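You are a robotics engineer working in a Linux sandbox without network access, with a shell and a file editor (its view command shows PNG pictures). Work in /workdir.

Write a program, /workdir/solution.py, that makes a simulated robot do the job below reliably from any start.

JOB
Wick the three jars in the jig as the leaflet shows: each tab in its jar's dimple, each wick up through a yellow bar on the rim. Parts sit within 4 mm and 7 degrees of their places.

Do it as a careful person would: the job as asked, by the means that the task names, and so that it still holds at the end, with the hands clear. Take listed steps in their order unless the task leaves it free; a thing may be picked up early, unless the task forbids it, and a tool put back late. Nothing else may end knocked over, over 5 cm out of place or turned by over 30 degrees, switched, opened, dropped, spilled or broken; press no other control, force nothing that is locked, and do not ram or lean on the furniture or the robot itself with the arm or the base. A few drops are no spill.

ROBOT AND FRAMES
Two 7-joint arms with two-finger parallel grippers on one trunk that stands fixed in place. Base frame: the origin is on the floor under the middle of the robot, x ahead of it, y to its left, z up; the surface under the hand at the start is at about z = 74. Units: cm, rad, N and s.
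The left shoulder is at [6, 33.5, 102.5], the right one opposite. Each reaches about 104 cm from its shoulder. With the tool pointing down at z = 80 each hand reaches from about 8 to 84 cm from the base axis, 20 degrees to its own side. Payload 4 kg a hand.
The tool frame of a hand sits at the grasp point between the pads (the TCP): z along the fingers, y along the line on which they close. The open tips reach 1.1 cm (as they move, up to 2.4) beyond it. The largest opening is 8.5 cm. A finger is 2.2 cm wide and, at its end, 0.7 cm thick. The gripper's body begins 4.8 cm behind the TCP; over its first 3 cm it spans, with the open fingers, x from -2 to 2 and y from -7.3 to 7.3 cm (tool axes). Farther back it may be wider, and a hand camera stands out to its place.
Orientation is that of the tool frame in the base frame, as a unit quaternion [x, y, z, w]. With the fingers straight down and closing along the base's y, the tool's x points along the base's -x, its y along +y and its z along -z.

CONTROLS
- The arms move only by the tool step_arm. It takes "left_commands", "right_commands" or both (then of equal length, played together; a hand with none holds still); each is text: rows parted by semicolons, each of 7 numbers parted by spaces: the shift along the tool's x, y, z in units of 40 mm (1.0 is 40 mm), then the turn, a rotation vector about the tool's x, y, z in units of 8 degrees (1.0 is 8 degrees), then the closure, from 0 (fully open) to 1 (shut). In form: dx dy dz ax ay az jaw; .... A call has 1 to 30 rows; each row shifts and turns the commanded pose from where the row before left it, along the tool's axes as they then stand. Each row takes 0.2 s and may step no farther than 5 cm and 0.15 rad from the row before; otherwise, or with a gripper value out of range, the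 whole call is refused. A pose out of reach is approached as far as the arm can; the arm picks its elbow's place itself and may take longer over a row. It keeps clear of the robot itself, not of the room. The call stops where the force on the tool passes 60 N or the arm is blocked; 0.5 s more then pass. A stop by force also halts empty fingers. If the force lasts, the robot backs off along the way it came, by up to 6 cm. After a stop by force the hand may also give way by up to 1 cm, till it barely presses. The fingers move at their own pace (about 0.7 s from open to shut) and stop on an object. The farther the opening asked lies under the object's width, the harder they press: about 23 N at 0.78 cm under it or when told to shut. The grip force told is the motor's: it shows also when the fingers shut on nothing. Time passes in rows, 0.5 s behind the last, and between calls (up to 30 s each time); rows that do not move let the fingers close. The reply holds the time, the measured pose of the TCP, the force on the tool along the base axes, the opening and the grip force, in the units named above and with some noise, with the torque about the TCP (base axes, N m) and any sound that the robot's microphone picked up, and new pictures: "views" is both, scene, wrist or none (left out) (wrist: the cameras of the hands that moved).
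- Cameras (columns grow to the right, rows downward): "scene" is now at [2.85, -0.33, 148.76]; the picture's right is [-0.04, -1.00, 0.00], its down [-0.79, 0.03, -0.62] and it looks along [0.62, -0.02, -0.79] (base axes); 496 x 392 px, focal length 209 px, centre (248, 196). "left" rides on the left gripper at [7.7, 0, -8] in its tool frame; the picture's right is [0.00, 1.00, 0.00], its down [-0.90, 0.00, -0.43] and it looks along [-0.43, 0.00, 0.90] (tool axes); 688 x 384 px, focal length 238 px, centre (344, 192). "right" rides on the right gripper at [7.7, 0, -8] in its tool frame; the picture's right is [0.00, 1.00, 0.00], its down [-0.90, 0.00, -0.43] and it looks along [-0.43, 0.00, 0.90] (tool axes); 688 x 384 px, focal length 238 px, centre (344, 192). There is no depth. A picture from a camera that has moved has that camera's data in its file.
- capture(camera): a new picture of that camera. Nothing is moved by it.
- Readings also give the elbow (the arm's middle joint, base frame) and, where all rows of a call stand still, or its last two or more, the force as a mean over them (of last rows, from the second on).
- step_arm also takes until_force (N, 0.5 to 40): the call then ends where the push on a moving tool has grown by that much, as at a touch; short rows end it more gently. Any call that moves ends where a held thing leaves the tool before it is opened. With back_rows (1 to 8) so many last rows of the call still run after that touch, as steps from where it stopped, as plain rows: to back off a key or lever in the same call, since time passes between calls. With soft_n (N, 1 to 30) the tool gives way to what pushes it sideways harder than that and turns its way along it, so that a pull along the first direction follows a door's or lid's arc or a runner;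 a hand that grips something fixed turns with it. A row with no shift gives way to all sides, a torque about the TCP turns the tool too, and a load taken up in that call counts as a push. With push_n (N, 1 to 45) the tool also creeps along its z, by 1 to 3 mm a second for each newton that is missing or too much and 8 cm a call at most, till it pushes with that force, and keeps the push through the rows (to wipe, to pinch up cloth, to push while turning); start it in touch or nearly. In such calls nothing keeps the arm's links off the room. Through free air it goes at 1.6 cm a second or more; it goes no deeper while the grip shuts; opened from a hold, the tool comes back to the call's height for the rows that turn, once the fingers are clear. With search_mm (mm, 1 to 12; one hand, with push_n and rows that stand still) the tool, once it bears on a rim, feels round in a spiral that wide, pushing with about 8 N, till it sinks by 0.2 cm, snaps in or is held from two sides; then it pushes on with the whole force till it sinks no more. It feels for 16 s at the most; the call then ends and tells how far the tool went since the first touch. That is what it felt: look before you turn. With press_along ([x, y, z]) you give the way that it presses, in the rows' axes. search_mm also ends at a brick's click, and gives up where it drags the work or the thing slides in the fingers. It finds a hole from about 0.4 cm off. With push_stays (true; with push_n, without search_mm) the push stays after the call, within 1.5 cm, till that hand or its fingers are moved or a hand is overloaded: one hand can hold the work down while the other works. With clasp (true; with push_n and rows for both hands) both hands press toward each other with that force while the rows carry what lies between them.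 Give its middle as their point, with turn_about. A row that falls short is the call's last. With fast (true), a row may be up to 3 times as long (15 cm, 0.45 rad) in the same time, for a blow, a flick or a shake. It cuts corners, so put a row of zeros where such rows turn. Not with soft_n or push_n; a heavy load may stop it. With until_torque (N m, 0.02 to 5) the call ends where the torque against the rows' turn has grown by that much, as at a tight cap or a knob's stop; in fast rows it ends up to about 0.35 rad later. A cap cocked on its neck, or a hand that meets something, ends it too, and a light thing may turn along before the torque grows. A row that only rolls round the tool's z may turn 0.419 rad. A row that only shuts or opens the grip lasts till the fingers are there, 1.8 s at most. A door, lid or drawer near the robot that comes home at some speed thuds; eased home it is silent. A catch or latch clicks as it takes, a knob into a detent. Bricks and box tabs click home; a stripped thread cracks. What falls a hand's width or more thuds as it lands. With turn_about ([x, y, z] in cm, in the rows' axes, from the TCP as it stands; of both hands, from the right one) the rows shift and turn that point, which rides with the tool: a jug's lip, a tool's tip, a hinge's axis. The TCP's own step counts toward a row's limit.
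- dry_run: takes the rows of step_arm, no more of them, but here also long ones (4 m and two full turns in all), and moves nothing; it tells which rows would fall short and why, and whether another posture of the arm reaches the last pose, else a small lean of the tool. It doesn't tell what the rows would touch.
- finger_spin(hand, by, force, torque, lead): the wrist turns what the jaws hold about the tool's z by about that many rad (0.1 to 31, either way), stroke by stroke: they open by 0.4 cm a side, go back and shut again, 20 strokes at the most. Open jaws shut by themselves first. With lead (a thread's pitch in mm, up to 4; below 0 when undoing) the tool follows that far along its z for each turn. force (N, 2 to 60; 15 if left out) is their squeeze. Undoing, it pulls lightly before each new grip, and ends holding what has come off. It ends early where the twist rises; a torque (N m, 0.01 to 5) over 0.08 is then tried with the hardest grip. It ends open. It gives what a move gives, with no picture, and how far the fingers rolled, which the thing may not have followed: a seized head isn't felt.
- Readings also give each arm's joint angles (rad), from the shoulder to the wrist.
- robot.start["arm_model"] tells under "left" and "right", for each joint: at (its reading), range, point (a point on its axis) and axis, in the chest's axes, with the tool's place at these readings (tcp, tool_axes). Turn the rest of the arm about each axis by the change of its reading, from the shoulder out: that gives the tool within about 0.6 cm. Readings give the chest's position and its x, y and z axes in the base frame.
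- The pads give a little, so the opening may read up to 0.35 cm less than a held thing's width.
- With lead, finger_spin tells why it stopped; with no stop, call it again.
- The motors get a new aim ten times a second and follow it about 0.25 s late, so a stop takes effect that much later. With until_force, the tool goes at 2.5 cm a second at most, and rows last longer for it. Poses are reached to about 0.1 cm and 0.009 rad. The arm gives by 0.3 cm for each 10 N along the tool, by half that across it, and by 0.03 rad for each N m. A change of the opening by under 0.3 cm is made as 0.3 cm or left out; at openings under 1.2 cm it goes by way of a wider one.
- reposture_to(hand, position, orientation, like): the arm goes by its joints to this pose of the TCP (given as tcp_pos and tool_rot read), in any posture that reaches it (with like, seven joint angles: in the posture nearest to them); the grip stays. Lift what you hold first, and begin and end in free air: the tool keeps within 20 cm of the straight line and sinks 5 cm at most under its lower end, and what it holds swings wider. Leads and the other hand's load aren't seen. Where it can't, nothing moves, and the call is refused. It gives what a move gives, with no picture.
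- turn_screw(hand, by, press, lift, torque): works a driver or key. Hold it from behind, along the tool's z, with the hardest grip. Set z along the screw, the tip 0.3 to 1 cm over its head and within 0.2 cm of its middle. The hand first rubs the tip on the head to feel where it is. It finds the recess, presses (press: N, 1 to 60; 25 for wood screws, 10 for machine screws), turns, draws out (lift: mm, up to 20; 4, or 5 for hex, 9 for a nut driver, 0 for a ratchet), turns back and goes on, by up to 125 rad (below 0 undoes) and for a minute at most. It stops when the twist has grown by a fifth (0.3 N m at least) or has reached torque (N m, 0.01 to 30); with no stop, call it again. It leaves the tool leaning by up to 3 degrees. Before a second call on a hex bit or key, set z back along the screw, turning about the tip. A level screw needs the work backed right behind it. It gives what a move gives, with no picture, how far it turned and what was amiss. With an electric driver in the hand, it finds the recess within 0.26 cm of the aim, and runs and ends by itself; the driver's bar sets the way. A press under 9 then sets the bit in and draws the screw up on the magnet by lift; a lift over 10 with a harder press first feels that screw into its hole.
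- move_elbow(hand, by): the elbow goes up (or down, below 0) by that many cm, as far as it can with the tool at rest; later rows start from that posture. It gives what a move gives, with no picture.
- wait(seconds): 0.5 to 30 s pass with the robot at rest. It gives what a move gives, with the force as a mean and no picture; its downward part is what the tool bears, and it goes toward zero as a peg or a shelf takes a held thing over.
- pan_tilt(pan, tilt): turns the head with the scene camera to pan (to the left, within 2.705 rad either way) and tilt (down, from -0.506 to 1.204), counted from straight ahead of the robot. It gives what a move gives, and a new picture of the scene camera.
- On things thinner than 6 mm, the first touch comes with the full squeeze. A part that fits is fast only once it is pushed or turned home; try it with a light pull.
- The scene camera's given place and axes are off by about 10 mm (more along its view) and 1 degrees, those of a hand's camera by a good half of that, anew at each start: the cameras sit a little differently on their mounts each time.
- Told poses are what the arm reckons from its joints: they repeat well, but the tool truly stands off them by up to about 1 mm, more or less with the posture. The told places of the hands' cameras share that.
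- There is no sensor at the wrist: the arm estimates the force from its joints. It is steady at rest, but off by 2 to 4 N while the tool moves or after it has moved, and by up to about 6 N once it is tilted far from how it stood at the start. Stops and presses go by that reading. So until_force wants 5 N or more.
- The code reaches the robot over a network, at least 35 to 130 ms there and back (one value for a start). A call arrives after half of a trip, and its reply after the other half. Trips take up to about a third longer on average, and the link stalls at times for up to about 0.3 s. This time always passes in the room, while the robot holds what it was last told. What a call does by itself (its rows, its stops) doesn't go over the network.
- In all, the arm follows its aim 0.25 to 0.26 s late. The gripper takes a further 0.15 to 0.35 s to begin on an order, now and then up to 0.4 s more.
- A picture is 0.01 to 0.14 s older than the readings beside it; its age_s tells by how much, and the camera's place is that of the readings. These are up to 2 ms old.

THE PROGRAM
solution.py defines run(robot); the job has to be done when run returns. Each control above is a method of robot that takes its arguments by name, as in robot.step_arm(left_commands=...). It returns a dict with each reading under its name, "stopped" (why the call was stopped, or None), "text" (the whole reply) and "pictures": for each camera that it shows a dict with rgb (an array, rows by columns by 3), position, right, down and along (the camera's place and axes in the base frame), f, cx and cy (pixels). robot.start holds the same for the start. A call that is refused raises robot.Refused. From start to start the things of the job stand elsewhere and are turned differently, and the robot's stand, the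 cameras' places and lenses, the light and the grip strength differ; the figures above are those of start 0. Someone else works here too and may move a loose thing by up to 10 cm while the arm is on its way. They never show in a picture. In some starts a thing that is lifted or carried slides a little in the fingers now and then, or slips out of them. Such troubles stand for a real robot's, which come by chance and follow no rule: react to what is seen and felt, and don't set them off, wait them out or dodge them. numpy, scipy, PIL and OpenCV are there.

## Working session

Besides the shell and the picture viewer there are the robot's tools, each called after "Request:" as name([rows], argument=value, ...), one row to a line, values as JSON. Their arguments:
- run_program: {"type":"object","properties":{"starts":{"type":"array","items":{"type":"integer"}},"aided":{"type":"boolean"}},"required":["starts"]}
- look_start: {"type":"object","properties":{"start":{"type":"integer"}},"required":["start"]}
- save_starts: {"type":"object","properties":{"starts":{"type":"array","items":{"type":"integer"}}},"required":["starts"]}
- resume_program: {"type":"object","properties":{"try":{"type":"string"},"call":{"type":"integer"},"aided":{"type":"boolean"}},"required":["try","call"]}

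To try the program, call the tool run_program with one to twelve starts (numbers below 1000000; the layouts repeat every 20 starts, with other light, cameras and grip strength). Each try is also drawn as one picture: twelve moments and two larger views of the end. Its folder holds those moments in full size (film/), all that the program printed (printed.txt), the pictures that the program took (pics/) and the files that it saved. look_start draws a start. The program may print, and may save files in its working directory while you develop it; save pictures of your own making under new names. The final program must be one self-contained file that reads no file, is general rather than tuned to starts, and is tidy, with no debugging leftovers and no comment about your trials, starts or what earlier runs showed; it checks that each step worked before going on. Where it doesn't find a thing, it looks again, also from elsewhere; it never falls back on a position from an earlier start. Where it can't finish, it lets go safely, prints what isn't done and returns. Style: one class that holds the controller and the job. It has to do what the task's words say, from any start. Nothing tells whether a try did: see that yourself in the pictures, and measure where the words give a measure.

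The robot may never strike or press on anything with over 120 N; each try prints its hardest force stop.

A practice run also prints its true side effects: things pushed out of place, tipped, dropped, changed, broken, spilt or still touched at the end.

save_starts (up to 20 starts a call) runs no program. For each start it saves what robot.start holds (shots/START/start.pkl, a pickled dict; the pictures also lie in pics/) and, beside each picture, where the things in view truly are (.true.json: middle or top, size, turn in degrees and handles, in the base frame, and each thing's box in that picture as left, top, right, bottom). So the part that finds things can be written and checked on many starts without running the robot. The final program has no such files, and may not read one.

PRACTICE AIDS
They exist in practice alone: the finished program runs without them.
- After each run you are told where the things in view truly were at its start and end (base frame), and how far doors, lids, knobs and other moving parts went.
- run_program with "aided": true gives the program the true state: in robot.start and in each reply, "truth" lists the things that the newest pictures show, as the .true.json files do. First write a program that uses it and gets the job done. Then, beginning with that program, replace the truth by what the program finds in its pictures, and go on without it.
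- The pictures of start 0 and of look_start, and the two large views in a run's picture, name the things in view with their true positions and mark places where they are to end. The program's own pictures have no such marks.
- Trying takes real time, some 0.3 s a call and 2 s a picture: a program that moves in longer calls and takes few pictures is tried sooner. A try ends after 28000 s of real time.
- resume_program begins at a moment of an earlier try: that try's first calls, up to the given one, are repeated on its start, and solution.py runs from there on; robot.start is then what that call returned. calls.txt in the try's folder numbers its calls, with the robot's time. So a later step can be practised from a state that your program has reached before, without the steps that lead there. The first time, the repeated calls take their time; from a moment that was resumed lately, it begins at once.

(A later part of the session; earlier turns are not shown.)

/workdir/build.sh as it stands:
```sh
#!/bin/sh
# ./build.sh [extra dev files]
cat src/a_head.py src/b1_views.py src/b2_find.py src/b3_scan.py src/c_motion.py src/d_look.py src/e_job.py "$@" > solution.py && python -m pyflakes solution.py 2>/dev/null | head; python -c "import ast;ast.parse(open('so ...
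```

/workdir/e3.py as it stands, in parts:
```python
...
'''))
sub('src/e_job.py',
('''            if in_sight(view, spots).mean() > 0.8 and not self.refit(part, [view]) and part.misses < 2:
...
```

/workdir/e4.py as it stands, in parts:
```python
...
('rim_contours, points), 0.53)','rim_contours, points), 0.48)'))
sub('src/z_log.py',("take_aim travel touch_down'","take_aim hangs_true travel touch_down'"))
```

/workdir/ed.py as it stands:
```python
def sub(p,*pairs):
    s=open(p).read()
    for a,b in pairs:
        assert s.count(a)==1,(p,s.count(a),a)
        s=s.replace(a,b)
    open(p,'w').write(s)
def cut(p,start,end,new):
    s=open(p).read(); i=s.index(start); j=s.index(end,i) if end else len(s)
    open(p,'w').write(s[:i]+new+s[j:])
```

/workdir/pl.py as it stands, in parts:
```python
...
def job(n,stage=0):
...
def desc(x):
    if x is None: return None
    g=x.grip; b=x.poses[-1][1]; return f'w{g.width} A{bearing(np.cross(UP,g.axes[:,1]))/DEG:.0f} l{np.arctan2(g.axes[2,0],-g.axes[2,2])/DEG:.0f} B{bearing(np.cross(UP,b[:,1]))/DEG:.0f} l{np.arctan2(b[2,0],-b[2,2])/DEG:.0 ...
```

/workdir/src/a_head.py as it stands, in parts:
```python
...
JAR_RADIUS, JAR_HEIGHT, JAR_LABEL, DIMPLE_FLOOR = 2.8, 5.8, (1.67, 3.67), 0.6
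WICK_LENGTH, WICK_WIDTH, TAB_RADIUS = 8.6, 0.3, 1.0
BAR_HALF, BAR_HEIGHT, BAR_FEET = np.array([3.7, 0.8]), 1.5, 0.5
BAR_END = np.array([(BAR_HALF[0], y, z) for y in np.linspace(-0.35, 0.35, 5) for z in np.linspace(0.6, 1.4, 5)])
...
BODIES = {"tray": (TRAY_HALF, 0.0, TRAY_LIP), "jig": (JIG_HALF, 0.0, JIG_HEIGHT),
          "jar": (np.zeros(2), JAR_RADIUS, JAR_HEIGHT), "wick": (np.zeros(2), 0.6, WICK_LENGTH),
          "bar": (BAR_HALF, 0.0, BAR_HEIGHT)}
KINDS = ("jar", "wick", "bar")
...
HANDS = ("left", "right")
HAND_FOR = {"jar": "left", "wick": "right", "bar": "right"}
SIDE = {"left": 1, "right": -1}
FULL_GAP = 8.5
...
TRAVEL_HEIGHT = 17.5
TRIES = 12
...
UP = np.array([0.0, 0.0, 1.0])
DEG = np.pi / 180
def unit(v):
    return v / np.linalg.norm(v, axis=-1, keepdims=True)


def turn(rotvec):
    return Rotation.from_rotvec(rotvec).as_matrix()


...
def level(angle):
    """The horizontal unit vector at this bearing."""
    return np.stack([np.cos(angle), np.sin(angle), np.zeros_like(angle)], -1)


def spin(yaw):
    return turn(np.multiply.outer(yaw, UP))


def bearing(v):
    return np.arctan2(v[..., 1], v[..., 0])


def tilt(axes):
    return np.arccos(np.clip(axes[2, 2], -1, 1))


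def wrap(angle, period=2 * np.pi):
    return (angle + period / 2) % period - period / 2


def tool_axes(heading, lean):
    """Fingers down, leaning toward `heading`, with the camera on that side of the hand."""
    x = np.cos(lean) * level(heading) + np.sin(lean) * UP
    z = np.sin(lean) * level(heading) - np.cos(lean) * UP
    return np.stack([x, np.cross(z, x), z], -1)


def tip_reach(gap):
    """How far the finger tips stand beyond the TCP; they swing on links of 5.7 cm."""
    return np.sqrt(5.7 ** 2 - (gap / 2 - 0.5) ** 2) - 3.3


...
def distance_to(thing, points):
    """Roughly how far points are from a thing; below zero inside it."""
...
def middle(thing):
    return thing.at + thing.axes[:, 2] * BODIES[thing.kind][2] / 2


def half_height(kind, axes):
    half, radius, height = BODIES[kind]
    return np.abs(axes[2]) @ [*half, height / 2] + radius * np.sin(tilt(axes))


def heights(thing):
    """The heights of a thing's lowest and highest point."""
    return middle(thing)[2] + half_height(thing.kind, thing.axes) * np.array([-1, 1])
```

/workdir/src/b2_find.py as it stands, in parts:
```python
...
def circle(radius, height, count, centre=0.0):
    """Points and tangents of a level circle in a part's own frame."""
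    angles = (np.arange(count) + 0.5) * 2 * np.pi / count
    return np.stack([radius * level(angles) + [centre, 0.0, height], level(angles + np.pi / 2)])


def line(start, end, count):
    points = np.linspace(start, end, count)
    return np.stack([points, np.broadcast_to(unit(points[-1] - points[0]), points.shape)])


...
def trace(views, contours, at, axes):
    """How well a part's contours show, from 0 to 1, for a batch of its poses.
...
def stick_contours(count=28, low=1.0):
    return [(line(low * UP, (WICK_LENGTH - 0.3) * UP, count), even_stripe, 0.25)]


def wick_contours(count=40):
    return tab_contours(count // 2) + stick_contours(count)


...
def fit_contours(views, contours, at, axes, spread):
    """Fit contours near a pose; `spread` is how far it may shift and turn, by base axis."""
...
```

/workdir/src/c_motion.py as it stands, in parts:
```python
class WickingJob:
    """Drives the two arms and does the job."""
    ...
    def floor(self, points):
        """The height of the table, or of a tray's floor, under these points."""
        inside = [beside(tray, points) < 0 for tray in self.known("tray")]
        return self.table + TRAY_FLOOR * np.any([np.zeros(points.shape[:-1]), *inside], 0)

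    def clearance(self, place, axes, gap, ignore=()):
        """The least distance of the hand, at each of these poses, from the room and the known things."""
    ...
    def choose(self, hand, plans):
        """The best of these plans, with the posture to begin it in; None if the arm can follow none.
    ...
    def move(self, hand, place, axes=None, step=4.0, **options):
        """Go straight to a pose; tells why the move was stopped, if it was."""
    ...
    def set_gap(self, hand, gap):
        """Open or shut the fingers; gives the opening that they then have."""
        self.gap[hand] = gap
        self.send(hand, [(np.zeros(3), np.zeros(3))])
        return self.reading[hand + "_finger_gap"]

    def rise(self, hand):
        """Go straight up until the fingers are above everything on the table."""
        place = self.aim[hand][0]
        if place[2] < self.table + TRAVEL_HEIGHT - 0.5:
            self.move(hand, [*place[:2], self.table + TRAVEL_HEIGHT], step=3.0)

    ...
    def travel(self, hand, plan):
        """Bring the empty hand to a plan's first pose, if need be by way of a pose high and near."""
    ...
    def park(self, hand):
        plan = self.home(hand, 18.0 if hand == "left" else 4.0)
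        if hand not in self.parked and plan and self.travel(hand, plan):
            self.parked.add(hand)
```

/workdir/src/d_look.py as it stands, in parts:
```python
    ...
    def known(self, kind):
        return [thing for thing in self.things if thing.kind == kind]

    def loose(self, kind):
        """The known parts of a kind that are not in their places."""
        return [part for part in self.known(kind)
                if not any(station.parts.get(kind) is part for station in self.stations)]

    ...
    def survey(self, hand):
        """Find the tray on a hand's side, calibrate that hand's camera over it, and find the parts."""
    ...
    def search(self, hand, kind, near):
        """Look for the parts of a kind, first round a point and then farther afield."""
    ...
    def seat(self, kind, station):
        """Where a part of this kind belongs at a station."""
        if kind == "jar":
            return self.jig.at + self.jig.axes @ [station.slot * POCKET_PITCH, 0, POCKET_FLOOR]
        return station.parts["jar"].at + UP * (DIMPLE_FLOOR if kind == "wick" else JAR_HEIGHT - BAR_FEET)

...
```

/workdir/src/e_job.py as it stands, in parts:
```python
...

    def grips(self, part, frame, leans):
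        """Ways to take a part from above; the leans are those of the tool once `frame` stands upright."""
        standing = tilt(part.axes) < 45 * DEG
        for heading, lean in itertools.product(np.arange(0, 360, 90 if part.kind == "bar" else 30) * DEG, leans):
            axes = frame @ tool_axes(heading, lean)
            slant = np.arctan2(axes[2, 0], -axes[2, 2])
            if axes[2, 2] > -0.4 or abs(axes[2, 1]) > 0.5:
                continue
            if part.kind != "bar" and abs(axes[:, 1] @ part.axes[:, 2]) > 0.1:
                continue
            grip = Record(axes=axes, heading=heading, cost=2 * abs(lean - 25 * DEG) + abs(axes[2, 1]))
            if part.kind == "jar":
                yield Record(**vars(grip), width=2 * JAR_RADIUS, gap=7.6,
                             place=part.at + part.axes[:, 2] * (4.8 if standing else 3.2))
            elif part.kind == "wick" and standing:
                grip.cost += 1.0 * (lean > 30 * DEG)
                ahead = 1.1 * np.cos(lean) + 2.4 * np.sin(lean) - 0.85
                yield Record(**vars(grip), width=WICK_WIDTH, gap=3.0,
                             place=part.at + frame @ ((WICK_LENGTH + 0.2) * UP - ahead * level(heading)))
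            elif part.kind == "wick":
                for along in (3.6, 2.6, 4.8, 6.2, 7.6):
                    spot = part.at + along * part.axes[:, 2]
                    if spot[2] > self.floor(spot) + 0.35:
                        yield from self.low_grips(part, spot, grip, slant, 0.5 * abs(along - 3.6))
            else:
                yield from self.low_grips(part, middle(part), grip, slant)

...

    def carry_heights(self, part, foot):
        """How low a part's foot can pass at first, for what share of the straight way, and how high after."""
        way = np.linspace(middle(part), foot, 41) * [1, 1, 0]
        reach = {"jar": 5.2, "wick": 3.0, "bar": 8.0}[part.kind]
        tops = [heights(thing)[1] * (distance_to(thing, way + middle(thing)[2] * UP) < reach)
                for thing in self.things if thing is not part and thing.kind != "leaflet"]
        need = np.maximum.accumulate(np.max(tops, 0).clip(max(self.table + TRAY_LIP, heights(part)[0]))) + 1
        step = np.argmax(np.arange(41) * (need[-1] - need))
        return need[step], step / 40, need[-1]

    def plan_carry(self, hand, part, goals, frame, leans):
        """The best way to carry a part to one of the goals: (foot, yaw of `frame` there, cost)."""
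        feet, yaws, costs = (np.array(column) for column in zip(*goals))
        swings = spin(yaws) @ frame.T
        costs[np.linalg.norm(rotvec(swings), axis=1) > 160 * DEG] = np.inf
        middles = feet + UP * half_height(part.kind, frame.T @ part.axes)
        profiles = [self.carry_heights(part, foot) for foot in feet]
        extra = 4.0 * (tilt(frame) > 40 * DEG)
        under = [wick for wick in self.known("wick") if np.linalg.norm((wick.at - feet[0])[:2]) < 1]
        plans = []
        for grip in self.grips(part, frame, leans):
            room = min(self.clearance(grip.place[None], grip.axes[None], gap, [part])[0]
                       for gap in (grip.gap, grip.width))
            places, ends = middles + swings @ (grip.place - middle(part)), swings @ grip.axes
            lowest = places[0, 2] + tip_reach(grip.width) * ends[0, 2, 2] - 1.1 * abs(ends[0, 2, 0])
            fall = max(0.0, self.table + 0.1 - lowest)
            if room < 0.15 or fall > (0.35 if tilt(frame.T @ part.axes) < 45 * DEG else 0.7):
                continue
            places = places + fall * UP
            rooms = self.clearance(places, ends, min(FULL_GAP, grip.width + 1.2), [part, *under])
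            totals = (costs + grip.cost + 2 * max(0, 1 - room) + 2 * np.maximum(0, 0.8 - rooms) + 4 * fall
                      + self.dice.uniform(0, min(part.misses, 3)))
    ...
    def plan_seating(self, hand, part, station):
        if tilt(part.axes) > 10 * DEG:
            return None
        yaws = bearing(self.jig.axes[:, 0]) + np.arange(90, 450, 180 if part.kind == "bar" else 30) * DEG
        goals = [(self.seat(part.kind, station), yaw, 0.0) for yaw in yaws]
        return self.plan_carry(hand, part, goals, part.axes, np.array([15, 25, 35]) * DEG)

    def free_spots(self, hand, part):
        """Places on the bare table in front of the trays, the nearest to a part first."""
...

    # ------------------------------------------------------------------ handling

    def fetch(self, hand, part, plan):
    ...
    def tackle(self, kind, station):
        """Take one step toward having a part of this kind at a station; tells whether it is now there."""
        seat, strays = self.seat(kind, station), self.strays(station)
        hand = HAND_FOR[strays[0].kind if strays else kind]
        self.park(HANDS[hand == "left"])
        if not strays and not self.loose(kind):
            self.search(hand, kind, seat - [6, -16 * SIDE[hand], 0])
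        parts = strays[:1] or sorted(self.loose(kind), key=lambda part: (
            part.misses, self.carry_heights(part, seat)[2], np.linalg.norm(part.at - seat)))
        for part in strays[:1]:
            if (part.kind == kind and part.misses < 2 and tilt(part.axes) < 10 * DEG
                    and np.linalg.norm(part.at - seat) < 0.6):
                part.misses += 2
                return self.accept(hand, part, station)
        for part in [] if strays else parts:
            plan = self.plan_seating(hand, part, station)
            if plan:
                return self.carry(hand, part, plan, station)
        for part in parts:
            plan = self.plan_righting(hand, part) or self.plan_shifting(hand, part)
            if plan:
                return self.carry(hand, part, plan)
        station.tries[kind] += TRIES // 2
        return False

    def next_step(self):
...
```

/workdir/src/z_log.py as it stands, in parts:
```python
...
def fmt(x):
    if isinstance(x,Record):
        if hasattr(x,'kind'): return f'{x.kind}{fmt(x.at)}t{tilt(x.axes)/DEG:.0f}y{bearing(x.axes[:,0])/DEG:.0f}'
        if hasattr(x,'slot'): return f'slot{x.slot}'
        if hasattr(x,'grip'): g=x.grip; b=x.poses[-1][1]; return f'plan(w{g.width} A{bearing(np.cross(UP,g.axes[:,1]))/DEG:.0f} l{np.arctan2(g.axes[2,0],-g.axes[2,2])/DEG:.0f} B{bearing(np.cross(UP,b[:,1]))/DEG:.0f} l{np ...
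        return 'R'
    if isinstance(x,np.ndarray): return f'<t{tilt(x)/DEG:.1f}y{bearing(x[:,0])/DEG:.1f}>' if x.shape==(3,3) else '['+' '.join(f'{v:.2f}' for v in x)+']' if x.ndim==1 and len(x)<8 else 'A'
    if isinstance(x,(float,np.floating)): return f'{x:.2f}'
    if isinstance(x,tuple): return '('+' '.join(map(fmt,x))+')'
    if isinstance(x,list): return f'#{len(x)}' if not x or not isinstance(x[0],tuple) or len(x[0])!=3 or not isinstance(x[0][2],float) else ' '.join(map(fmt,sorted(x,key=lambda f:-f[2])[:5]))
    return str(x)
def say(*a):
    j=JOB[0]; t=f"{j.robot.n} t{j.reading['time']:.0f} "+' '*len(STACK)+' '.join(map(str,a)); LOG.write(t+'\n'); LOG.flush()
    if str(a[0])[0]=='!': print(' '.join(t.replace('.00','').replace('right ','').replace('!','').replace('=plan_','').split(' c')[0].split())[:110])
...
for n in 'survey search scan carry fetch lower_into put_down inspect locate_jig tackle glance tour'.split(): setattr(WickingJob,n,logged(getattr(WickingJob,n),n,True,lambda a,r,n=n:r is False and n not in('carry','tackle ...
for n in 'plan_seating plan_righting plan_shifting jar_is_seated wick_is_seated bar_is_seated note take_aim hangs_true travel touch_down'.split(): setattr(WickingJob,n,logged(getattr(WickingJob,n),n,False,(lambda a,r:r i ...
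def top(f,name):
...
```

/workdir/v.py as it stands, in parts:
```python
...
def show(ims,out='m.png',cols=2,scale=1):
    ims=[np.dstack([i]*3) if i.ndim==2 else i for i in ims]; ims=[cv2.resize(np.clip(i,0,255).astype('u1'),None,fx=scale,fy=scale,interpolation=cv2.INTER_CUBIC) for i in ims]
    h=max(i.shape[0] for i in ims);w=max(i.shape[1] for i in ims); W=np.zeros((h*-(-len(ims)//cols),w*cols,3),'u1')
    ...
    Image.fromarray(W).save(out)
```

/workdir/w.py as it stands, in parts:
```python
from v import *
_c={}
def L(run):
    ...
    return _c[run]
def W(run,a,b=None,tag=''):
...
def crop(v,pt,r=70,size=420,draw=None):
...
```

```bash
cd /workdir && cat > t40.py <<'EOF'
# can a part that landed near the jig be taken at all?
from pl import *
import sys
kind=sys.argv[1]; N=int(sys.argv[2]); hand=HAND_FOR[kind]; rng=np.random.default_rng(1); res=[]; t0=time.time()
def body(p):
    if kind=='bar': P=np.array([(x,y,z) for x in np.linspace(-3.7,3.7,9) for y in(-.8,.8) for z in(.5,1.5)])
    elif kind=='wick': P=np.concatenate([line((0,0,0),(0,0,8.6),12)[0],circle(1,0,8)[0]])
    else: P=np.concatenate([circle(2.8,z,12)[0] for z in(0,2.9,5.8)])
    return p.at+P@p.axes.T
for n in (0,1,4,9,11,12,17,19):
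    j=job(n,KINDS.index(kind)); part=j.loose(kind)[0]
    for s,p in list(zip(j.stations,j.loose(kind)[1:]))[:1]: p.at=j.seat(kind,s); p.axes=j.jig.axes@spin(np.pi/2); s.parts[kind]=p
    k=0
    while k<N:
        loc=np.array([rng.uniform(-13,13),SIDE[hand]*rng.uniform(5,13),0]); c=j.jig.at+j.jig.axes@loc; yaw=rng.uniform(0,2*np.pi)
        if kind=='bar': A=spin(yaw)@turn([rng.integers(4)*np.pi/2,0,0])
        elif kind=='wick': A=spin(yaw)@turn([0,96.6*DEG,0])
        else: A=spin(yaw)@turn([0,rng.integers(2)*np.pi/2,0])
        part.axes=A; part.at=c+UP*(j.floor(c)-74+(0.5 if kind=='wick' else half_height(kind,A)))-A[:,2]*BODIES[kind][2]/2
        if min(distance_to(t,body(part)).min() for t in j.things if t is not part)<0.05 or np.ptp(j.floor(body(part)))>0: continue
        k+=1; t1=time.time()
        frame=spin(bearing(A[:,2 if abs(A[2,2])<.7 else 1]))
        goals=[(s,y,0.) for s in j.free_spots(hand,part)[:2] for y in np.arange(0,360,45)*DEG]
        if len(sys.argv)>3: plan=j.plan_freeing(hand,part)
        else: plan=j.plan_carry(hand,part,goals,frame if tilt(A)>.1 else A,np.arange(-55,80,10)*DEG)
        res.append(plan is not None)
        if plan is None: print(n,loc[:2].round(1),'yaw rel',round(np.degrees(wrap(bearing(A[:,0 if kind=='bar' else 2])-bearing(j.jig.axes[:,0]),np.pi))),'t',round(tilt(A)/DEG),'lip',round(float(min(distance_to(t,body(part)).min() for t in j.known('tray'))),1),'jig',round(float(distance_to(j.jig,body(part)).min()),1),f'{time.time()-t1:.0f}s')
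print(kind,np.mean(res),len(res),time.time()-t0)
EOF
(timeout 550 python t40.py bar 8 > o1.txt & timeout 550 python t40.py wick 5 > o2.txt; timeout 200 python t40.py jar 5 > o3.txt; wait); cat o1.txt o2.txt o3.txt
```

```text
1 [ 2.4 -7.1] yaw rel -22 t 180 lip 4.5 jig 0.2 1s
9 [11.8 -6.2] yaw rel -5 t 0 lip 4.5 jig 0.3 1s
11 [  8.5 -12.5] yaw rel -53 t 0 lip 10.3 jig 4.3 1s
11 [ 8.4 -7.4] yaw rel 31 t 90 lip 13.9 jig 0.1 1s
12 [ 9.6 -8.1] yaw rel 33 t 90 lip 1.2 jig 0.7 1s
12 [ 9.3 -8.5] yaw rel 33 t 180 lip 0.5 jig 1.0 1s
17 [ 5.5 -6.6] yaw rel 17 t 90 lip 11.4 jig 0.5 1s
17 [ 6.  -8.4] yaw rel 70 t 90 lip 9.4 jig 0.1 2s
bar 0.875 64 118.48289084434509
0 [11.7 -7.5] yaw rel -10 t 97 lip 7.0 jig 2.0 0s
1 [-1.2 -6.1] yaw rel 1 t 97 lip 7.8 jig 0.3 0s
4 [12.1 -6.2] yaw rel -14 t 97 lip 13.3 jig 0.4 0s
9 [ 12.3 -11.2] yaw rel -84 t 97 lip 1.2 jig 2.1 1s
9 [ -3.6 -11.1] yaw rel 1 t 97 lip 0.2 jig 5.5 0s
9 [-1.4 -8. ] yaw rel -17 t 97 lip 0.3 jig 2.0 0s
11 [-9.7 -6.8] yaw rel 4 t 97 lip 10.2 jig 0.8 0s
12 [ 1.8 -6.3] yaw rel 15 t 97 lip 5.9 jig 0.4 0s
12 [  9.  -12.5] yaw rel 40 t 97 lip 0.6 jig 5.0 0s
17 [ 8.5 -5.5] yaw rel 3 t 97 lip 13.9 jig 0.1 0s
19 [-12.4  -5.5] yaw rel -13 t 97 lip 5.7 jig 0.5 0s
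wick 0.725 40 35.815934896469116
0 [-2.4  9.4] yaw rel 28 t 90 lip 2.0 jig 0.9 0s
0 [-5.7  8.9] yaw rel 11 t 90 lip 2.5 jig 0.9 0s
4 [-9.1  8.9] yaw rel -46 t 90 lip 0.8 jig 0.1 0s
9 [0.8 9.9] yaw rel 3 t 90 lip 6.6 jig 2.3 0s
12 [10.8 10.4] yaw rel -79 t 90 lip 12.9 jig 2.2 0s
19 [3.2 9. ] yaw rel 13 t 90 lip 15.8 jig 0.9 0s
jar 0.85 40 64.00991153717041
```

```bash
cd /workdir && cat > e5.py <<'EOF'
from ed import *
sub('src/a_head.py',
('''def half_height(kind, axes):''','''def outline(thing):
    """Points all over a thing's sides."""
    half, radius, height = BODIES[thing.kind]
    ways = level(np.arange(0, 360, 45) * DEG)
    ring = radius * ways + np.sign(ways.round(3)) * [*half, 0]
    return thing.at + np.concatenate([ring + z * UP for z in np.linspace(0, height, 5)]) @ thing.axes.T


def half_height(kind, axes):'''))
sub('src/e_job.py',
('''    # ------------------------------------------------------------------ handling
''','''    def plan_nudging(self, hand, part):
        """A way to push a part lengthwise, with shut fingers, out of a place where it can't be gripped."""
        low, lengths = max(heights(part)[0], self.floor(middle(part))), np.arange(0, 18, 0.5)
        centre, points = (spots * [1, 1, 0] + (low + 0.6) * UP for spots in (middle(part), outline(part)))
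        long, plans = part.axes[:, 0 if part.kind == "bar" else 2], []
        for way in level(bearing(long) + np.arange(0, 360, 20) * DEG):
            forward = way @ long if part.kind == "wick" else abs(way @ long)
            if forward < 0.85 and abs(long[2]) < 0.7:
                continue
            shifts = np.outer(lengths, way)
            room = np.min([distance_to(thing, points + shifts[:, None]).min(1)
                           for thing in self.things if thing is not part], 0)
            worth = np.minimum(room, 4) - 0.04 * (lengths + np.abs(centre + shifts - [50, 0, low]).sum(1))
            worth[(np.minimum.accumulate(room) < min(room[0], 0.4) - 0.3) | (lengths < 3)] = -np.inf
            behind = centre - way * (((centre - points) @ way).max() + 2.0)
            for heading, lean, aside in itertools.product(range(4), (-25, 0, 20, 40), (0, -0.5, 0.5)):
                axes = tool_axes(bearing(way) + heading * np.pi / 2, lean * DEG)
                start = (behind + aside * np.cross(UP, way) + (1.1 * abs(axes[2, 0]) - 0.35) * UP
                         - tip_reach(0.0) * axes[:, 2])
                end = start + shifts[worth.argmax()] + way
                if (np.isfinite(worth.max()) and self.clearance(start[None], axes[None], 0.0)[0] > 0.1
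                        and self.clearance(np.linspace(start, end, 9), axes[None], 0.0, [part]).min() > 0.15):
                    poses = [(place, axes) for place in (start + (TRAVEL_HEIGHT - 2) * UP, start, end)]
                    plans.append(Record(poses=poses, cost=abs(aside) - worth.max() - 5 * forward))
        return self.choose(hand, plans)

    # ------------------------------------------------------------------ handling

    def nudge(self, hand, part, plan):
        """Push a part gently along the table, and look where it has got to."""
        _, (start, axes), (end, _) = plan.poses
        if self.travel(hand, plan):
            self.set_gap(hand, 0.0)
            if not self.move(hand, start, axes, step=1.0, until_force=6):
                self.move(hand, end, axes, step=0.5, until_force=8)
                part.at = part.at + self.aim[hand][0] - start
        self.rise(hand)
        self.search(hand, part.kind, middle(part))
'''),
('''        station.tries[kind] += TRIES // 2
''','''        for part in parts:
            plan = self.plan_nudging(hand, part)
            if plan:
                self.nudge(hand, part, plan)
                return False
        station.tries[kind] += TRIES // 2
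'''))
sub('t40.py',('''        res.append(plan is not None)
''','''        extra=''
        if plan is None:
            nd=j.plan_nudging(hand,part)
            if nd:
                sh=nd.poses[2][0]-nd.poses[1][0]; part.at=part.at+sh-unit(sh); goals=[(s,y,0.) for s in j.free_spots(hand,part)[:2] for y in np.arange(0,360,45)*DEG]
                extra=f'nudge {sh.round(1)} -> '+str(j.plan_carry(hand,part,goals,frame if tilt(A)>.1 else A,np.arange(-55,80,10)*DEG) is not None); part.at=part.at-sh+unit(sh)
        res.append(plan is not None or 'True' in extra)
'''),("f'{time.time()-t1:.0f}s')","f'{time.time()-t1:.0f}s',extra)"))
sub('src/z_log.py',("plan_righting plan_shifting jar","plan_righting plan_shifting plan_nudging jar"),("if n in('plan_righting','plan_shifting')","if n in('plan_righting','plan_shifting','plan_nudging')"),("        return 'R'","        return 'R'+(fmt(x.poses[1][0])+fmt(x.poses[2][0]) if hasattr(x,'poses') and len(x.poses)==3 else '')"))
EOF
python e5.py; (timeout 550 python t40.py bar 8 > o1.txt 2>&1 & timeout 250 python t40.py wick 5 > o2.txt 2>&1; timeout 250 python t40.py jar 5 > o3.txt 2>&1; wait); cat o1.txt o2.txt o3.txt
```

```text
1 [ 2.4 -7.1] yaw rel -22 t 180 lip 4.5 jig 0.2 3s nudge [-3.2  2.4  0. ] -> False
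9 [11.8 -6.2] yaw rel -5 t 0 lip 4.5 jig 0.3 2s 
11 [  8.5 -12.5] yaw rel -53 t 0 lip 10.3 jig 4.3 2s nudge [-2.3  3.3  0. ] -> True
11 [ 8.4 -7.4] yaw rel 31 t 90 lip 13.9 jig 0.1 1s 
12 [ 9.6 -8.1] yaw rel 33 t 90 lip 1.2 jig 0.7 1s 
12 [ 9.3 -8.5] yaw rel 33 t 180 lip 0.5 jig 1.0 1s 
17 [ 5.5 -6.6] yaw rel 17 t 90 lip 11.4 jig 0.5 2s nudge [5.8 3.  0. ] -> False
17 [ 6.  -8.4] yaw rel 70 t 90 lip 9.4 jig 0.1 2s 
bar 0.890625 64 136.08537578582764
0 [11.7 -7.5] yaw rel -10 t 97 lip 7.0 jig 2.0 2s nudge [-18.3   2.4   0. ] -> True
1 [-1.2 -6.1] yaw rel 1 t 97 lip 7.8 jig 0.3 2s nudge [-15.2  10.6   0. ] -> True
4 [12.1 -6.2] yaw rel -14 t 97 lip 13.3 jig 0.4 0s 
9 [ 12.3 -11.2] yaw rel -84 t 97 lip 1.2 jig 2.1 1s 
9 [ -3.6 -11.1] yaw rel 1 t 97 lip 0.2 jig 5.5 1s 
9 [-1.4 -8. ] yaw rel -17 t 97 lip 0.3 jig 2.0 1s nudge [-4.   0.6  0. ] -> False
11 [-9.7 -6.8] yaw rel 4 t 97 lip 10.2 jig 0.8 3s nudge [-11.6  -4.8   0. ] -> True
12 [ 1.8 -6.3] yaw rel 15 t 97 lip 5.9 jig 0.4 1s nudge [ 3.2 -2.4  0. ] -> False
12 [  9.  -12.5] yaw rel 40 t 97 lip 0.6 jig 5.0 1s 
17 [ 8.5 -5.5] yaw rel 3 t 97 lip 13.9 jig 0.1 1s 
19 [-12.4  -5.5] yaw rel -13 t 97 lip 5.7 jig 0.5 1s 
wick 0.8 40 49.39344596862793
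0 [-2.4  9.4] yaw rel 28 t 90 lip 2.0 jig 0.9 2s nudge [10.3 -1.8  0. ] -> True
0 [-5.7  8.9] yaw rel 11 t 90 lip 2.5 jig 0.9 2s nudge [ 9.9 -1.2  0. ] -> True
4 [-9.1  8.9] yaw rel -46 t 90 lip 0.8 jig 0.1 1s nudge [-8.1  2.6  0. ] -> True
9 [0.8 9.9] yaw rel 3 t 90 lip 6.6 jig 2.3 3s nudge [-7.4  1.   0. ] -> True
12 [10.8 10.4] yaw rel -79 t 90 lip 12.9 jig 2.2 1s 
19 [3.2 9. ] yaw rel 13 t 90 lip 15.8 jig 0.9 2s nudge [5.9 3.8 0. ] -> True
jar 0.975 40 78.98286414146423
```

```bash
cd /workdir && cat > e6.py <<'EOF'
from ed import *
cut('src/e_job.py','    def grips(self, part, frame, leans):','    def carry_heights','''    def grips(self, part, frame, leans, any_way):
        """Ways to take a part from above; the leans are those of the tool once `frame` stands upright.

        With `any_way`, grips off centre or by the very tips count too.
        """
        standing = tilt(part.axes) < 45 * DEG
        for heading, lean in itertools.product(np.arange(0, 360, 90 if part.kind == "bar" else 30) * DEG, leans):
            axes = frame @ tool_axes(heading, lean)
            if axes[2, 2] > -0.4 or abs(axes[2, 1]) > 0.5:
                continue
            if part.kind != "bar" and abs(axes[:, 1] @ part.axes[:, 2]) > 0.1:
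                continue
            if part.kind == "jar":
                ways = [(part.at + part.axes[:, 2] * (4.8 if standing else 3.2), 2 * JAR_RADIUS, 0.0)]
            elif part.kind == "wick" and standing:
                ahead = 1.1 * np.cos(lean) + 2.4 * np.sin(lean) - 0.85
                ways = [(part.at + frame @ ((WICK_LENGTH + 0.2) * UP - ahead * level(heading)), WICK_WIDTH,
                         1.0 * (lean > 30 * DEG))]
            elif part.kind == "wick":
                ways = self.fallen_wick_grips(part, axes)
            else:
                ways = self.bar_grips(part, axes, any_way)
            for place, width, cost in ways:
                gap = min(FULL_GAP, max(width + (2.0 if part.kind == "jar" else 1.6), 3.0))
                yield Record(place=place, axes=axes, heading=heading, width=width, gap=gap,
                             cost=cost + 2 * abs(lean - 25 * DEG) + abs(axes[2, 1]))

    def low_place(self, spot, axes, width, lift, back=0.0):
        """Where the TCP goes to take a spot, with the lowest corner of the pads just above its support."""
        slant = np.arctan2(axes[2, 0], -axes[2, 2])
        tip, sin, cos = tip_reach(width), np.sin(abs(slant)), np.cos(slant)
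        ahead = tip * sin - 1.1 * cos + np.clip(0.75 / np.tan(2 * abs(slant) + 1e-6), -1.0, 1.0)
        way = np.sign(slant) * unit(np.cross(UP, axes[:, 1]))
        support = max(self.floor(spot), spot[2] - 0.8)
        return np.array([*spot[:2], support + lift + 1.1 * sin + tip * cos]) - (ahead + back) * way

    def fallen_wick_grips(self, wick, axes):
        for along in (3.6, 2.6, 4.8, 6.2, 7.6):
            spot = wick.at + along * wick.axes[:, 2]
            if spot[2] > self.floor(spot) + 0.35:
                yield self.low_place(spot, axes, WICK_WIDTH, 0.15), WICK_WIDTH, 0.5 * abs(along - 3.6)

    def bar_grips(self, bar, axes, any_way):
        """Grips on a bar's ends or sides. The tips alone stay off the table when it is turned over."""
        by_ends = abs(axes[:, 1] @ bar.axes[:, 0]) > 0.7
        width = 2 * BAR_HALF[int(not by_ends)]
        offsets = [(0, 0), (0, 0.35), (0, 0.7)] if by_ends else [(0, 0), (-1.4, 0), (1.4, 0), (-2.6, 0), (2.6, 0)]
        for lift, (along, back) in itertools.product((0.25, 0.6, 1.0), offsets if any_way else offsets[:1]):
            place = self.low_place(middle(bar) + along * bar.axes[:, 0], axes, width, lift, back)
            x, _, z = ((bar.at + BAR_END @ bar.axes.T - place) @ axes).T
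            if not back or np.mean((np.abs(x) < 1.1) & (z < tip_reach(width))) > 0.3:
                yield place, width, 5 * (lift - 0.25) + back + 0.5 * abs(along) + 0.5 * (not by_ends)

    def room_for(self, grip, part):
        """How much room the hand has as it takes a part; where that is too little, it opens less."""
        for gap in (grip.gap, min(grip.gap, grip.width + 0.9)):
            grip.gap, room = gap, min(self.clearance(grip.place[None], grip.axes[None], opening, [part])[0]
                                      for opening in (gap, grip.width))
            if room >= 0.15:
                break
            grip.cost += 2
        return room

''')
sub('src/e_job.py',
('def plan_carry(self, hand, part, goals, frame, leans):','def plan_carry(self, hand, part, goals, frame, leans, any_way=True):'),
('''        for grip in self.grips(part, frame, leans):
            room = min(self.clearance(grip.place[None], grip.axes[None], gap, [part])[0]
                       for gap in (grip.gap, grip.width))
''','''        for grip in self.grips(part, frame, leans, any_way):
            room = self.room_for(grip, part)
'''),
('np.array([15, 25, 35]) * DEG)','np.array([15, 25, 35]) * DEG, any_way=False)'))
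EOF
python e6.py; (timeout 570 python t40.py bar 8 > o1.txt 2>&1 & timeout 250 python t40.py wick 5 > o2.txt 2>&1; timeout 250 python t40.py jar 5 > o3.txt 2>&1; wait); cat o1.txt o2.txt o3.txt
```

```text
12 [ 9.6 -8.1] yaw rel 33 t 90 lip 1.2 jig 0.7 3s 
17 [ 6.  -8.4] yaw rel 70 t 90 lip 9.4 jig 0.1 5s 
bar 0.96875 64 326.22852849960327
1 [-1.2 -6.1] yaw rel 1 t 97 lip 7.8 jig 0.3 2s nudge [-15.2  10.6   0. ] -> True
4 [12.1 -6.2] yaw rel -14 t 97 lip 13.3 jig 0.4 1s 
9 [ 12.3 -11.2] yaw rel -84 t 97 lip 1.2 jig 2.1 1s 
9 [ -3.6 -11.1] yaw rel 1 t 97 lip 0.2 jig 5.5 1s 
9 [-1.4 -8. ] yaw rel -17 t 97 lip 0.3 jig 2.0 1s nudge [-4.   0.6  0. ] -> True
11 [-9.7 -6.8] yaw rel 4 t 97 lip 10.2 jig 0.8 2s nudge [-11.6  -4.8   0. ] -> True
12 [ 1.8 -6.3] yaw rel 15 t 97 lip 5.9 jig 0.4 1s nudge [ 3.2 -2.4  0. ] -> False
12 [  9.  -12.5] yaw rel 40 t 97 lip 0.6 jig 5.0 1s 
17 [ 8.5 -5.5] yaw rel 3 t 97 lip 13.9 jig 0.1 1s 
19 [-12.4  -5.5] yaw rel -13 t 97 lip 5.7 jig 0.5 1s 
wick 0.825 40 46.02081561088562
0 [-5.7  8.9] yaw rel 11 t 90 lip 2.5 jig 0.9 2s nudge [ 9.9 -1.2  0. ] -> True
4 [-9.1  8.9] yaw rel -46 t 90 lip 0.8 jig 0.1 1s nudge [-8.1  2.6  0. ] -> True
12 [10.8 10.4] yaw rel -79 t 90 lip 12.9 jig 2.2 1s 
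19 [3.2 9. ] yaw rel 13 t 90 lip 15.8 jig 0.9 2s nudge [5.9 3.8 0. ] -> True
jar 0.975 40 62.0878381729126
```

```bash
cd /workdir; python - <<'EOF'
from pl import *
# seating plans must be unchanged in kind
for n in (0,5,13):
    for st,k in enumerate(KINDS):
        j=job(n,st); t=time.time(); print(n,k,desc(j.plan_seating(HAND_FOR[k],j.loose(k)[1],j.stations[1])),round(time.time()-t,1))
EOF
./build.sh src/z_log.py src/z_drop.py
```

```text
0 jar w5.6 A54 l25 B-18 l25 to[64.  1.] c0.0/1.0 0.8
0 wick w0.3 A-60 l25 B-18 l25 to[64.  1.] c0.0/0.8 0.6
0 bar w7.4 A-87 l25 B-18 l25 to[64.  1.] c0.4/1.4 0.3
5 jar w5.6 A47 l25 B3 l25 to[59.  4.] c0.0/0.6 0.6
5 wick w0.3 A-30 l25 B3 l25 to[59.  4.] c0.0/0.8 0.7
5 bar w7.4 A-87 l25 B3 l25 to[59.  4.] c0.4/1.6 0.3
13 jar w5.6 A69 l25 B16 l25 to[64.  1.] c0.0/0.9 0.7
13 wick w0.3 A0 l25 B16 l25 to[64.  1.] c0.0/0.7 0.7
13 bar w1.6 A-178 l15 B106 l15 to[64.  1.] c5.0/6.3 0.3
1817 solution.py
```

Request:
run_program(starts=[100,109,110,113], aided=true)

```text
start 100: the program ran to its end; ended at 1164 s after 614 calls; force stops 0; side effects: none; picture: runs/021_start100/film.png
truly, at the start (base frame, cm): jar jig middle [64.1, 0.6, 75.3], turned 162.0 degrees; candle jar middle [59.8, 25.3, 77.3], turned 175.0 degrees; tabbed wick middle [68.3, -25.0, 78.7], turned -90.0 degrees; centring bar middle [45.2, -25.6, 74.7], turned -111.0 degrees; candle jar middle [59.9, 34.3, 77.3], turned -96.0 degrees; tabbed wick middle [68.3, -32.0, 78.7], turned -90.0 degrees; centring bar middle [58.8, -32.0, 75.1], turned 3.0 degrees; candle jar middle [67.7, 27.5, 77.3], turned -96.0 degrees; tabbed wick middle [68.3, -39.0, 78.7], turned -90.0 degrees; centring bar middle [58.8, -38.5, 75.1], turned 7.0 degrees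; wick tray middle [62.8, -32.0, 74.6], turned -90.0 degrees; jar tray middle [62.8, 28.5, 74.6], turned -96.0 degrees
truly, at the end (base frame, cm): jar jig middle [64.1, 0.6, 75.3], turned 162.0 degrees; candle jar middle [64.1, 0.7, 78.1], turned 149.0 degrees; centring bar middle [56.1, 3.4, 81.3], turned -108.0 degrees; candle jar middle [56.0, 3.3, 78.1], turned -143.0 degrees; centring bar middle [64.1, 0.6, 81.3], turned 72.0 degrees; candle jar middle [72.2, -1.9, 78.1], turned -143.0 degrees; centring bar middle [72.2, -1.9, 81.3], turned 72.0 degrees; wick tray middle [62.8, -32.0, 74.6], turned -90.0 degrees; jar tray middle [62.8, 28.5, 74.6], turned -96.0 degrees
83 t166 =fetch False
126 t247 DROP jar [64.03 0.56 82.40] 0
244 t429 DROP wick [65.04 -13.57 85.02] 0
388 t667 DROP bar [71.76 -1.84 87.38] 0
412 t716 shifting bar[67.81 -13.47 75.50]t180y94 plan(w1.6 A-86 l5 B45 l5 to[53 -12 74]
446 t798 shifting bar[53.04 -12 75.50]t180y-135 plan(w7.4 A-45 l15 B-45 l15 to[53 -12 74]
479 t866 righting bar[53.02 -11.99 75.50]t180y45 plan(w7.4 A135 l-45 B162 l45 to[45 -20 74]
512 t954 shifting bar[45.72 -20.33 74.80]t90y75 plan(w1.6 A-105 l25 B-135 l25 to[45 -20 74]
546 t1028 righting bar[45.50 -20.53 74.80]t90y-135 plan(w7.4 A135 l-45 B162 l45 to[45 -20 74]

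start 109: the program ran to its end; ended at 811 s after 495 calls; force stops 0; side effects: none; picture: runs/021_start109/film.png
truly, at the start (base frame, cm): jar jig middle [61.0, 0.4, 75.3], turned 9.0 degrees; candle jar middle [57.6, 32.5, 77.3], turned -31.0 degrees; tabbed wick middle [68.3, -15.0, 78.7], turned -90.0 degrees; centring bar middle [57.6, -17.0, 75.1], turned 5.0 degrees; candle jar middle [60.8, 42.2, 77.3], turned -157.0 degrees; tabbed wick middle [68.3, -22.0, 78.7], turned -90.0 degrees; centring bar middle [58.8, -22.0, 75.1], turned 3.0 degrees; candle jar middle [68.3, 31.2, 77.3], turned -107.0 degrees; tabbed wick middle [68.3, -29.0, 78.7], turned -90.0 degrees; centring bar middle [47.1, -22.9, 74.7], turned -55.0 degrees; wick tray middle [62.8, -22.0, 74.6], turned -90.0 degrees; jar tray middle [63.7, 33.1, 74.6], turned -107.0 degrees; wicking leaflet middle [90.4, 9.6, 87.3], turned -90.0 degrees
truly, at the end (base frame, cm): jar jig middle [61.0, 0.4, 75.3], turned 9.0 degrees; candle jar middle [52.6, -1.0, 78.1], turned -82.0 degrees; tabbed wick middle [69.4, 1.7, 80.1], turned -51.0 degrees; centring bar middle [52.6, -1.0, 81.3], turned -81.0 degrees; candle jar middle [69.5, 1.8, 78.1], turned 152.0 degrees; tabbed wick middle [61.0, 0.5, 80.1], turned -51.0 degrees; centring bar middle [69.5, 1.7, 81.3], turned 99.0 degrees; candle jar middle [61.1, 0.5, 78.1], turned -159.0 degrees; tabbed wick middle [52.6, -1.0, 80.1], turned -38.0 degrees; centring bar middle [61.1, 0.4, 81.3], turned -81.0 degrees; wick tray middle [62.8, -22.0, 74.6], turned -90.0 degrees; jar tray middle [63.7, 33.1, 74.6], turned -107.0 degrees
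100 t180 DROP jar [64.38 14.56 81.14] 0
274 t420 DROP wick [58.73 -13.63 85.79] 0
338 t532 DROP bar [69.32 1.66 87.44] 0
364 t579 =wick_is_seated slot-1 False
371 t590 righting bar[69.99 1.46 81.81]t90y-80 plan(w7.4 A10 l55 B9 l-35 to[37 -20 74]

start 110: the program ran to its end; ended at 1119 s after 641 calls; force stops 0; side effects: none; picture: runs/021_start110/film.png
truly, at the start (base frame, cm): jar jig middle [67.1, 6.8, 75.3], turned -19.0 degrees; candle jar middle [65.0, 32.9, 77.3], turned 27.0 degrees; tabbed wick middle [73.3, -20.0, 78.7], turned -90.0 degrees; centring bar middle [51.7, -18.2, 74.7], turned 99.0 degrees; candle jar middle [61.9, 41.9, 77.3], turned -10.0 degrees; tabbed wick middle [73.3, -27.0, 78.7], turned -90.0 degrees; centring bar middle [63.8, -27.0, 75.1], turned 3.0 degrees; candle jar middle [73.4, 34.2, 77.3], turned -93.0 degrees; tabbed wick middle [73.3, -34.0, 78.7], turned -90.0 degrees; centring bar middle [63.8, -33.5, 75.1], turned 7.0 degrees; wick tray middle [67.8, -27.0, 74.6], turned -90.0 degrees
truly, at the end (base frame, cm): jar jig middle [67.1, 6.8, 75.3], turned -19.0 degrees; candle jar middle [67.1, 6.9, 78.1], turned -21.0 degrees; centring bar middle [59.3, 9.4, 81.3], turned 71.0 degrees; candle jar middle [59.1, 9.5, 78.1], turned -54.0 degrees; centring bar middle [67.1, 6.8, 81.3], turned 71.0 degrees; candle jar middle [75.1, 4.2, 78.1], turned -142.0 degrees; centring bar middle [74.9, 4.2, 81.3], turned 72.0 degrees; wick tray middle [67.8, -27.0, 74.6], turned -90.0 degrees; jar tray middle [68.4, 34.9, 74.6], turned -93.0 degrees
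166 t255 DROP jar [59.32 13.12 82.44] 0
191 t307 righting left jar[59.15 13.65 76.60]t0y0 plan(w5.6 A0 l25 B-19 l25 to[53 0 74]
237 t391 =fetch False
338 t550 DROP wick [65.99 7.01 90.76] 0
356 t588 SEEN wick [66.79 7.92 79.14] t28 true [66.7, 8.4, 79.9] 34
363 t604 righting wick[67.30 5.94 75.36]t28y104 plan(w0.3 A78 l40 B-19 l65 to[53 0 74]
514 t855 DROP bar [74.24 1.68 87.40] 0
538 t903 shifting bar[72.45 -4.36 74.80]t90y26 plan(w1.6 A26 l25 B45 l25 to[53 -4 74]
573 t986 righting bar[53.63 -4.51 74.80]t90y-135 plan(w7.4 A135 l-45 B161 l45 to[45 -12 74]

start 113: the program ran to its end; ended at 997 s after 589 calls; force stops 0; side effects: none; picture: runs/021_start113/film.png
truly, at the start (base frame, cm): jar jig middle [64.3, 0.6, 75.3], turned -164.0 degrees; candle jar middle [56.7, 33.0, 77.3], turned 119.0 degrees; tabbed wick middle [68.3, -15.0, 78.7], turned -90.0 degrees; centring bar middle [45.6, -15.5, 74.7], turned -54.0 degrees; candle jar middle [60.1, 48.4, 77.3], turned 159.0 degrees; tabbed wick middle [68.3, -22.0, 78.7], turned -90.0 degrees; centring bar middle [56.2, -20.0, 75.1], turned 2.0 degrees; candle jar middle [69.6, 38.1, 77.3], turned -93.0 degrees; tabbed wick middle [68.3, -29.0, 78.7], turned -90.0 degrees; centring bar middle [58.5, -26.8, 75.1], turned 168.0 degrees; wick tray middle [62.8, -22.0, 74.6], turned -90.0 degrees; jar tray middle [64.6, 38.9, 74.6], turned -93.0 degrees
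truly, at the end (base frame, cm): jar jig middle [64.3, 0.6, 75.3], turned -164.0 degrees; candle jar middle [56.2, -1.8, 78.1], turned 75.0 degrees; tabbed wick middle [72.4, 2.9, 80.1], turned -74.0 degrees; centring bar middle [72.5, 2.9, 81.3], turned -74.0 degrees; candle jar middle [72.5, 3.0, 78.1], turned 69.0 degrees; tabbed wick middle [56.2, -1.7, 80.1], turned -28.0 degrees; centring bar middle [56.2, -1.8, 81.3], turned -74.0 degrees; candle jar middle [64.3, 0.7, 78.1], turned -137.0 degrees; tabbed wick middle [64.3, 0.6, 80.1], turned -44.0 degrees; centring bar middle [64.3, 0.7, 81.3], turned -74.0 degrees; wick tray middle [62.8, -22.0, 74.6], turned -90.0 degrees; jar tray middle [64.6, 38.9, 74.6], turned -93.0 degrees
160 t249 DROP jar [71.47 6.44 82.40] 0
185 t293 righting left jar[71.42 7.12 76.60]t0y0 plan(w5.6 A0 l25 B16 l25 to[53 12 74]
313 t488 DROP wick [63.21 0.32 90.85] 0
364 t584 righting wick[65.29 -5.09 75.36]t88y-73 plan(w0.3 A-73 l-43 B-164 l45 to[37 -36 74]
467 t778 DROP bar [63.74 -1.99 89.05] 0
519 t864 righting bar[61.34 -5.43 76.21]t41y151 plan(w1.6 A-34 l-16 B-74 l25 to[45 -4 74]
```

```bash
cd /workdir && python ok.py '021_*' && cat > t41.py <<'EOF'
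from w import *
run='021_start109'; V=[v for v in W(run,358,364) if v.hand=='right']; print([v.n for v in V])
seat=np.array([52.68,-0.95,75.8]); at,A,s=fit_contours(V,wick_contours(),seat,np.eye(3),(0.3,0.3,0,0.1,0.1,0)); print(at,tilt(A)/DEG,s,[trace([v],stick_contours(),at[None],A)[0].round(2) for v in V],trace(V,stick_contours(),at[None],A))
C=[(at+stick_contours(8)[0][0][0]@A.T,(255,0,0))]
show([crop(v,at+4*UP,45,420,C) for v in V],'m.png',3)
EOF
python t41.py; cat > src/z_nudge.py <<'EOF'

def work(s):
    for hand in ('right','left'):
        s.park(HANDS[hand=='left']); s.survey(hand)
        for kind in (('bar',) if hand=='right' else ('jar',)):
            for part in sorted(s.loose(kind),key=lambda p:p.at[2])[:2]:
                plan=s.plan_nudging(hand,part)
                if plan:
                    a=middle(part); s.nudge(hand,part,plan); say('!NUDGED',fmt(a),'->',fmt(middle(part)),*[fmt(middle(p)) for p in s.loose(kind)]); break
    for st in s.stations: st.parts=dict.fromkeys(KINDS)
WickingJob.work=work
EOF
./build.sh src/z_log.py src/z_nudge.py
```

```text
021_start100 jar xy0.13 z0.0 t0 | wick xy0.13 z0.0 t0 | bar xy0.19 z0.0 t0 y0 | 
021_start109 jar xy0.14 z0.0 t0 | wick xy0.10 z0.0 t1 | bar xy0.11 z0.0 t0 y0 | 
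021_start110 jar xy0.17 z0.0 t0 | wick xy0.22 z0.1 t2 | bar xy0.29 z0.0 t0 y1 | 
021_start113 jar xy0.10 z0.0 t0 | wick xy0.08 z0.0 t0 | bar xy0.10 z0.0 t0 y0 | 
[360, 362, 364]
[52.62411156 -1.03588844 75.80037138] 0.8821647775251653 0.5558647325360259 [np.float64(0.67), np.float64(0.23), np.float64(0.62)] [0.65053546]
1800 solution.py
```

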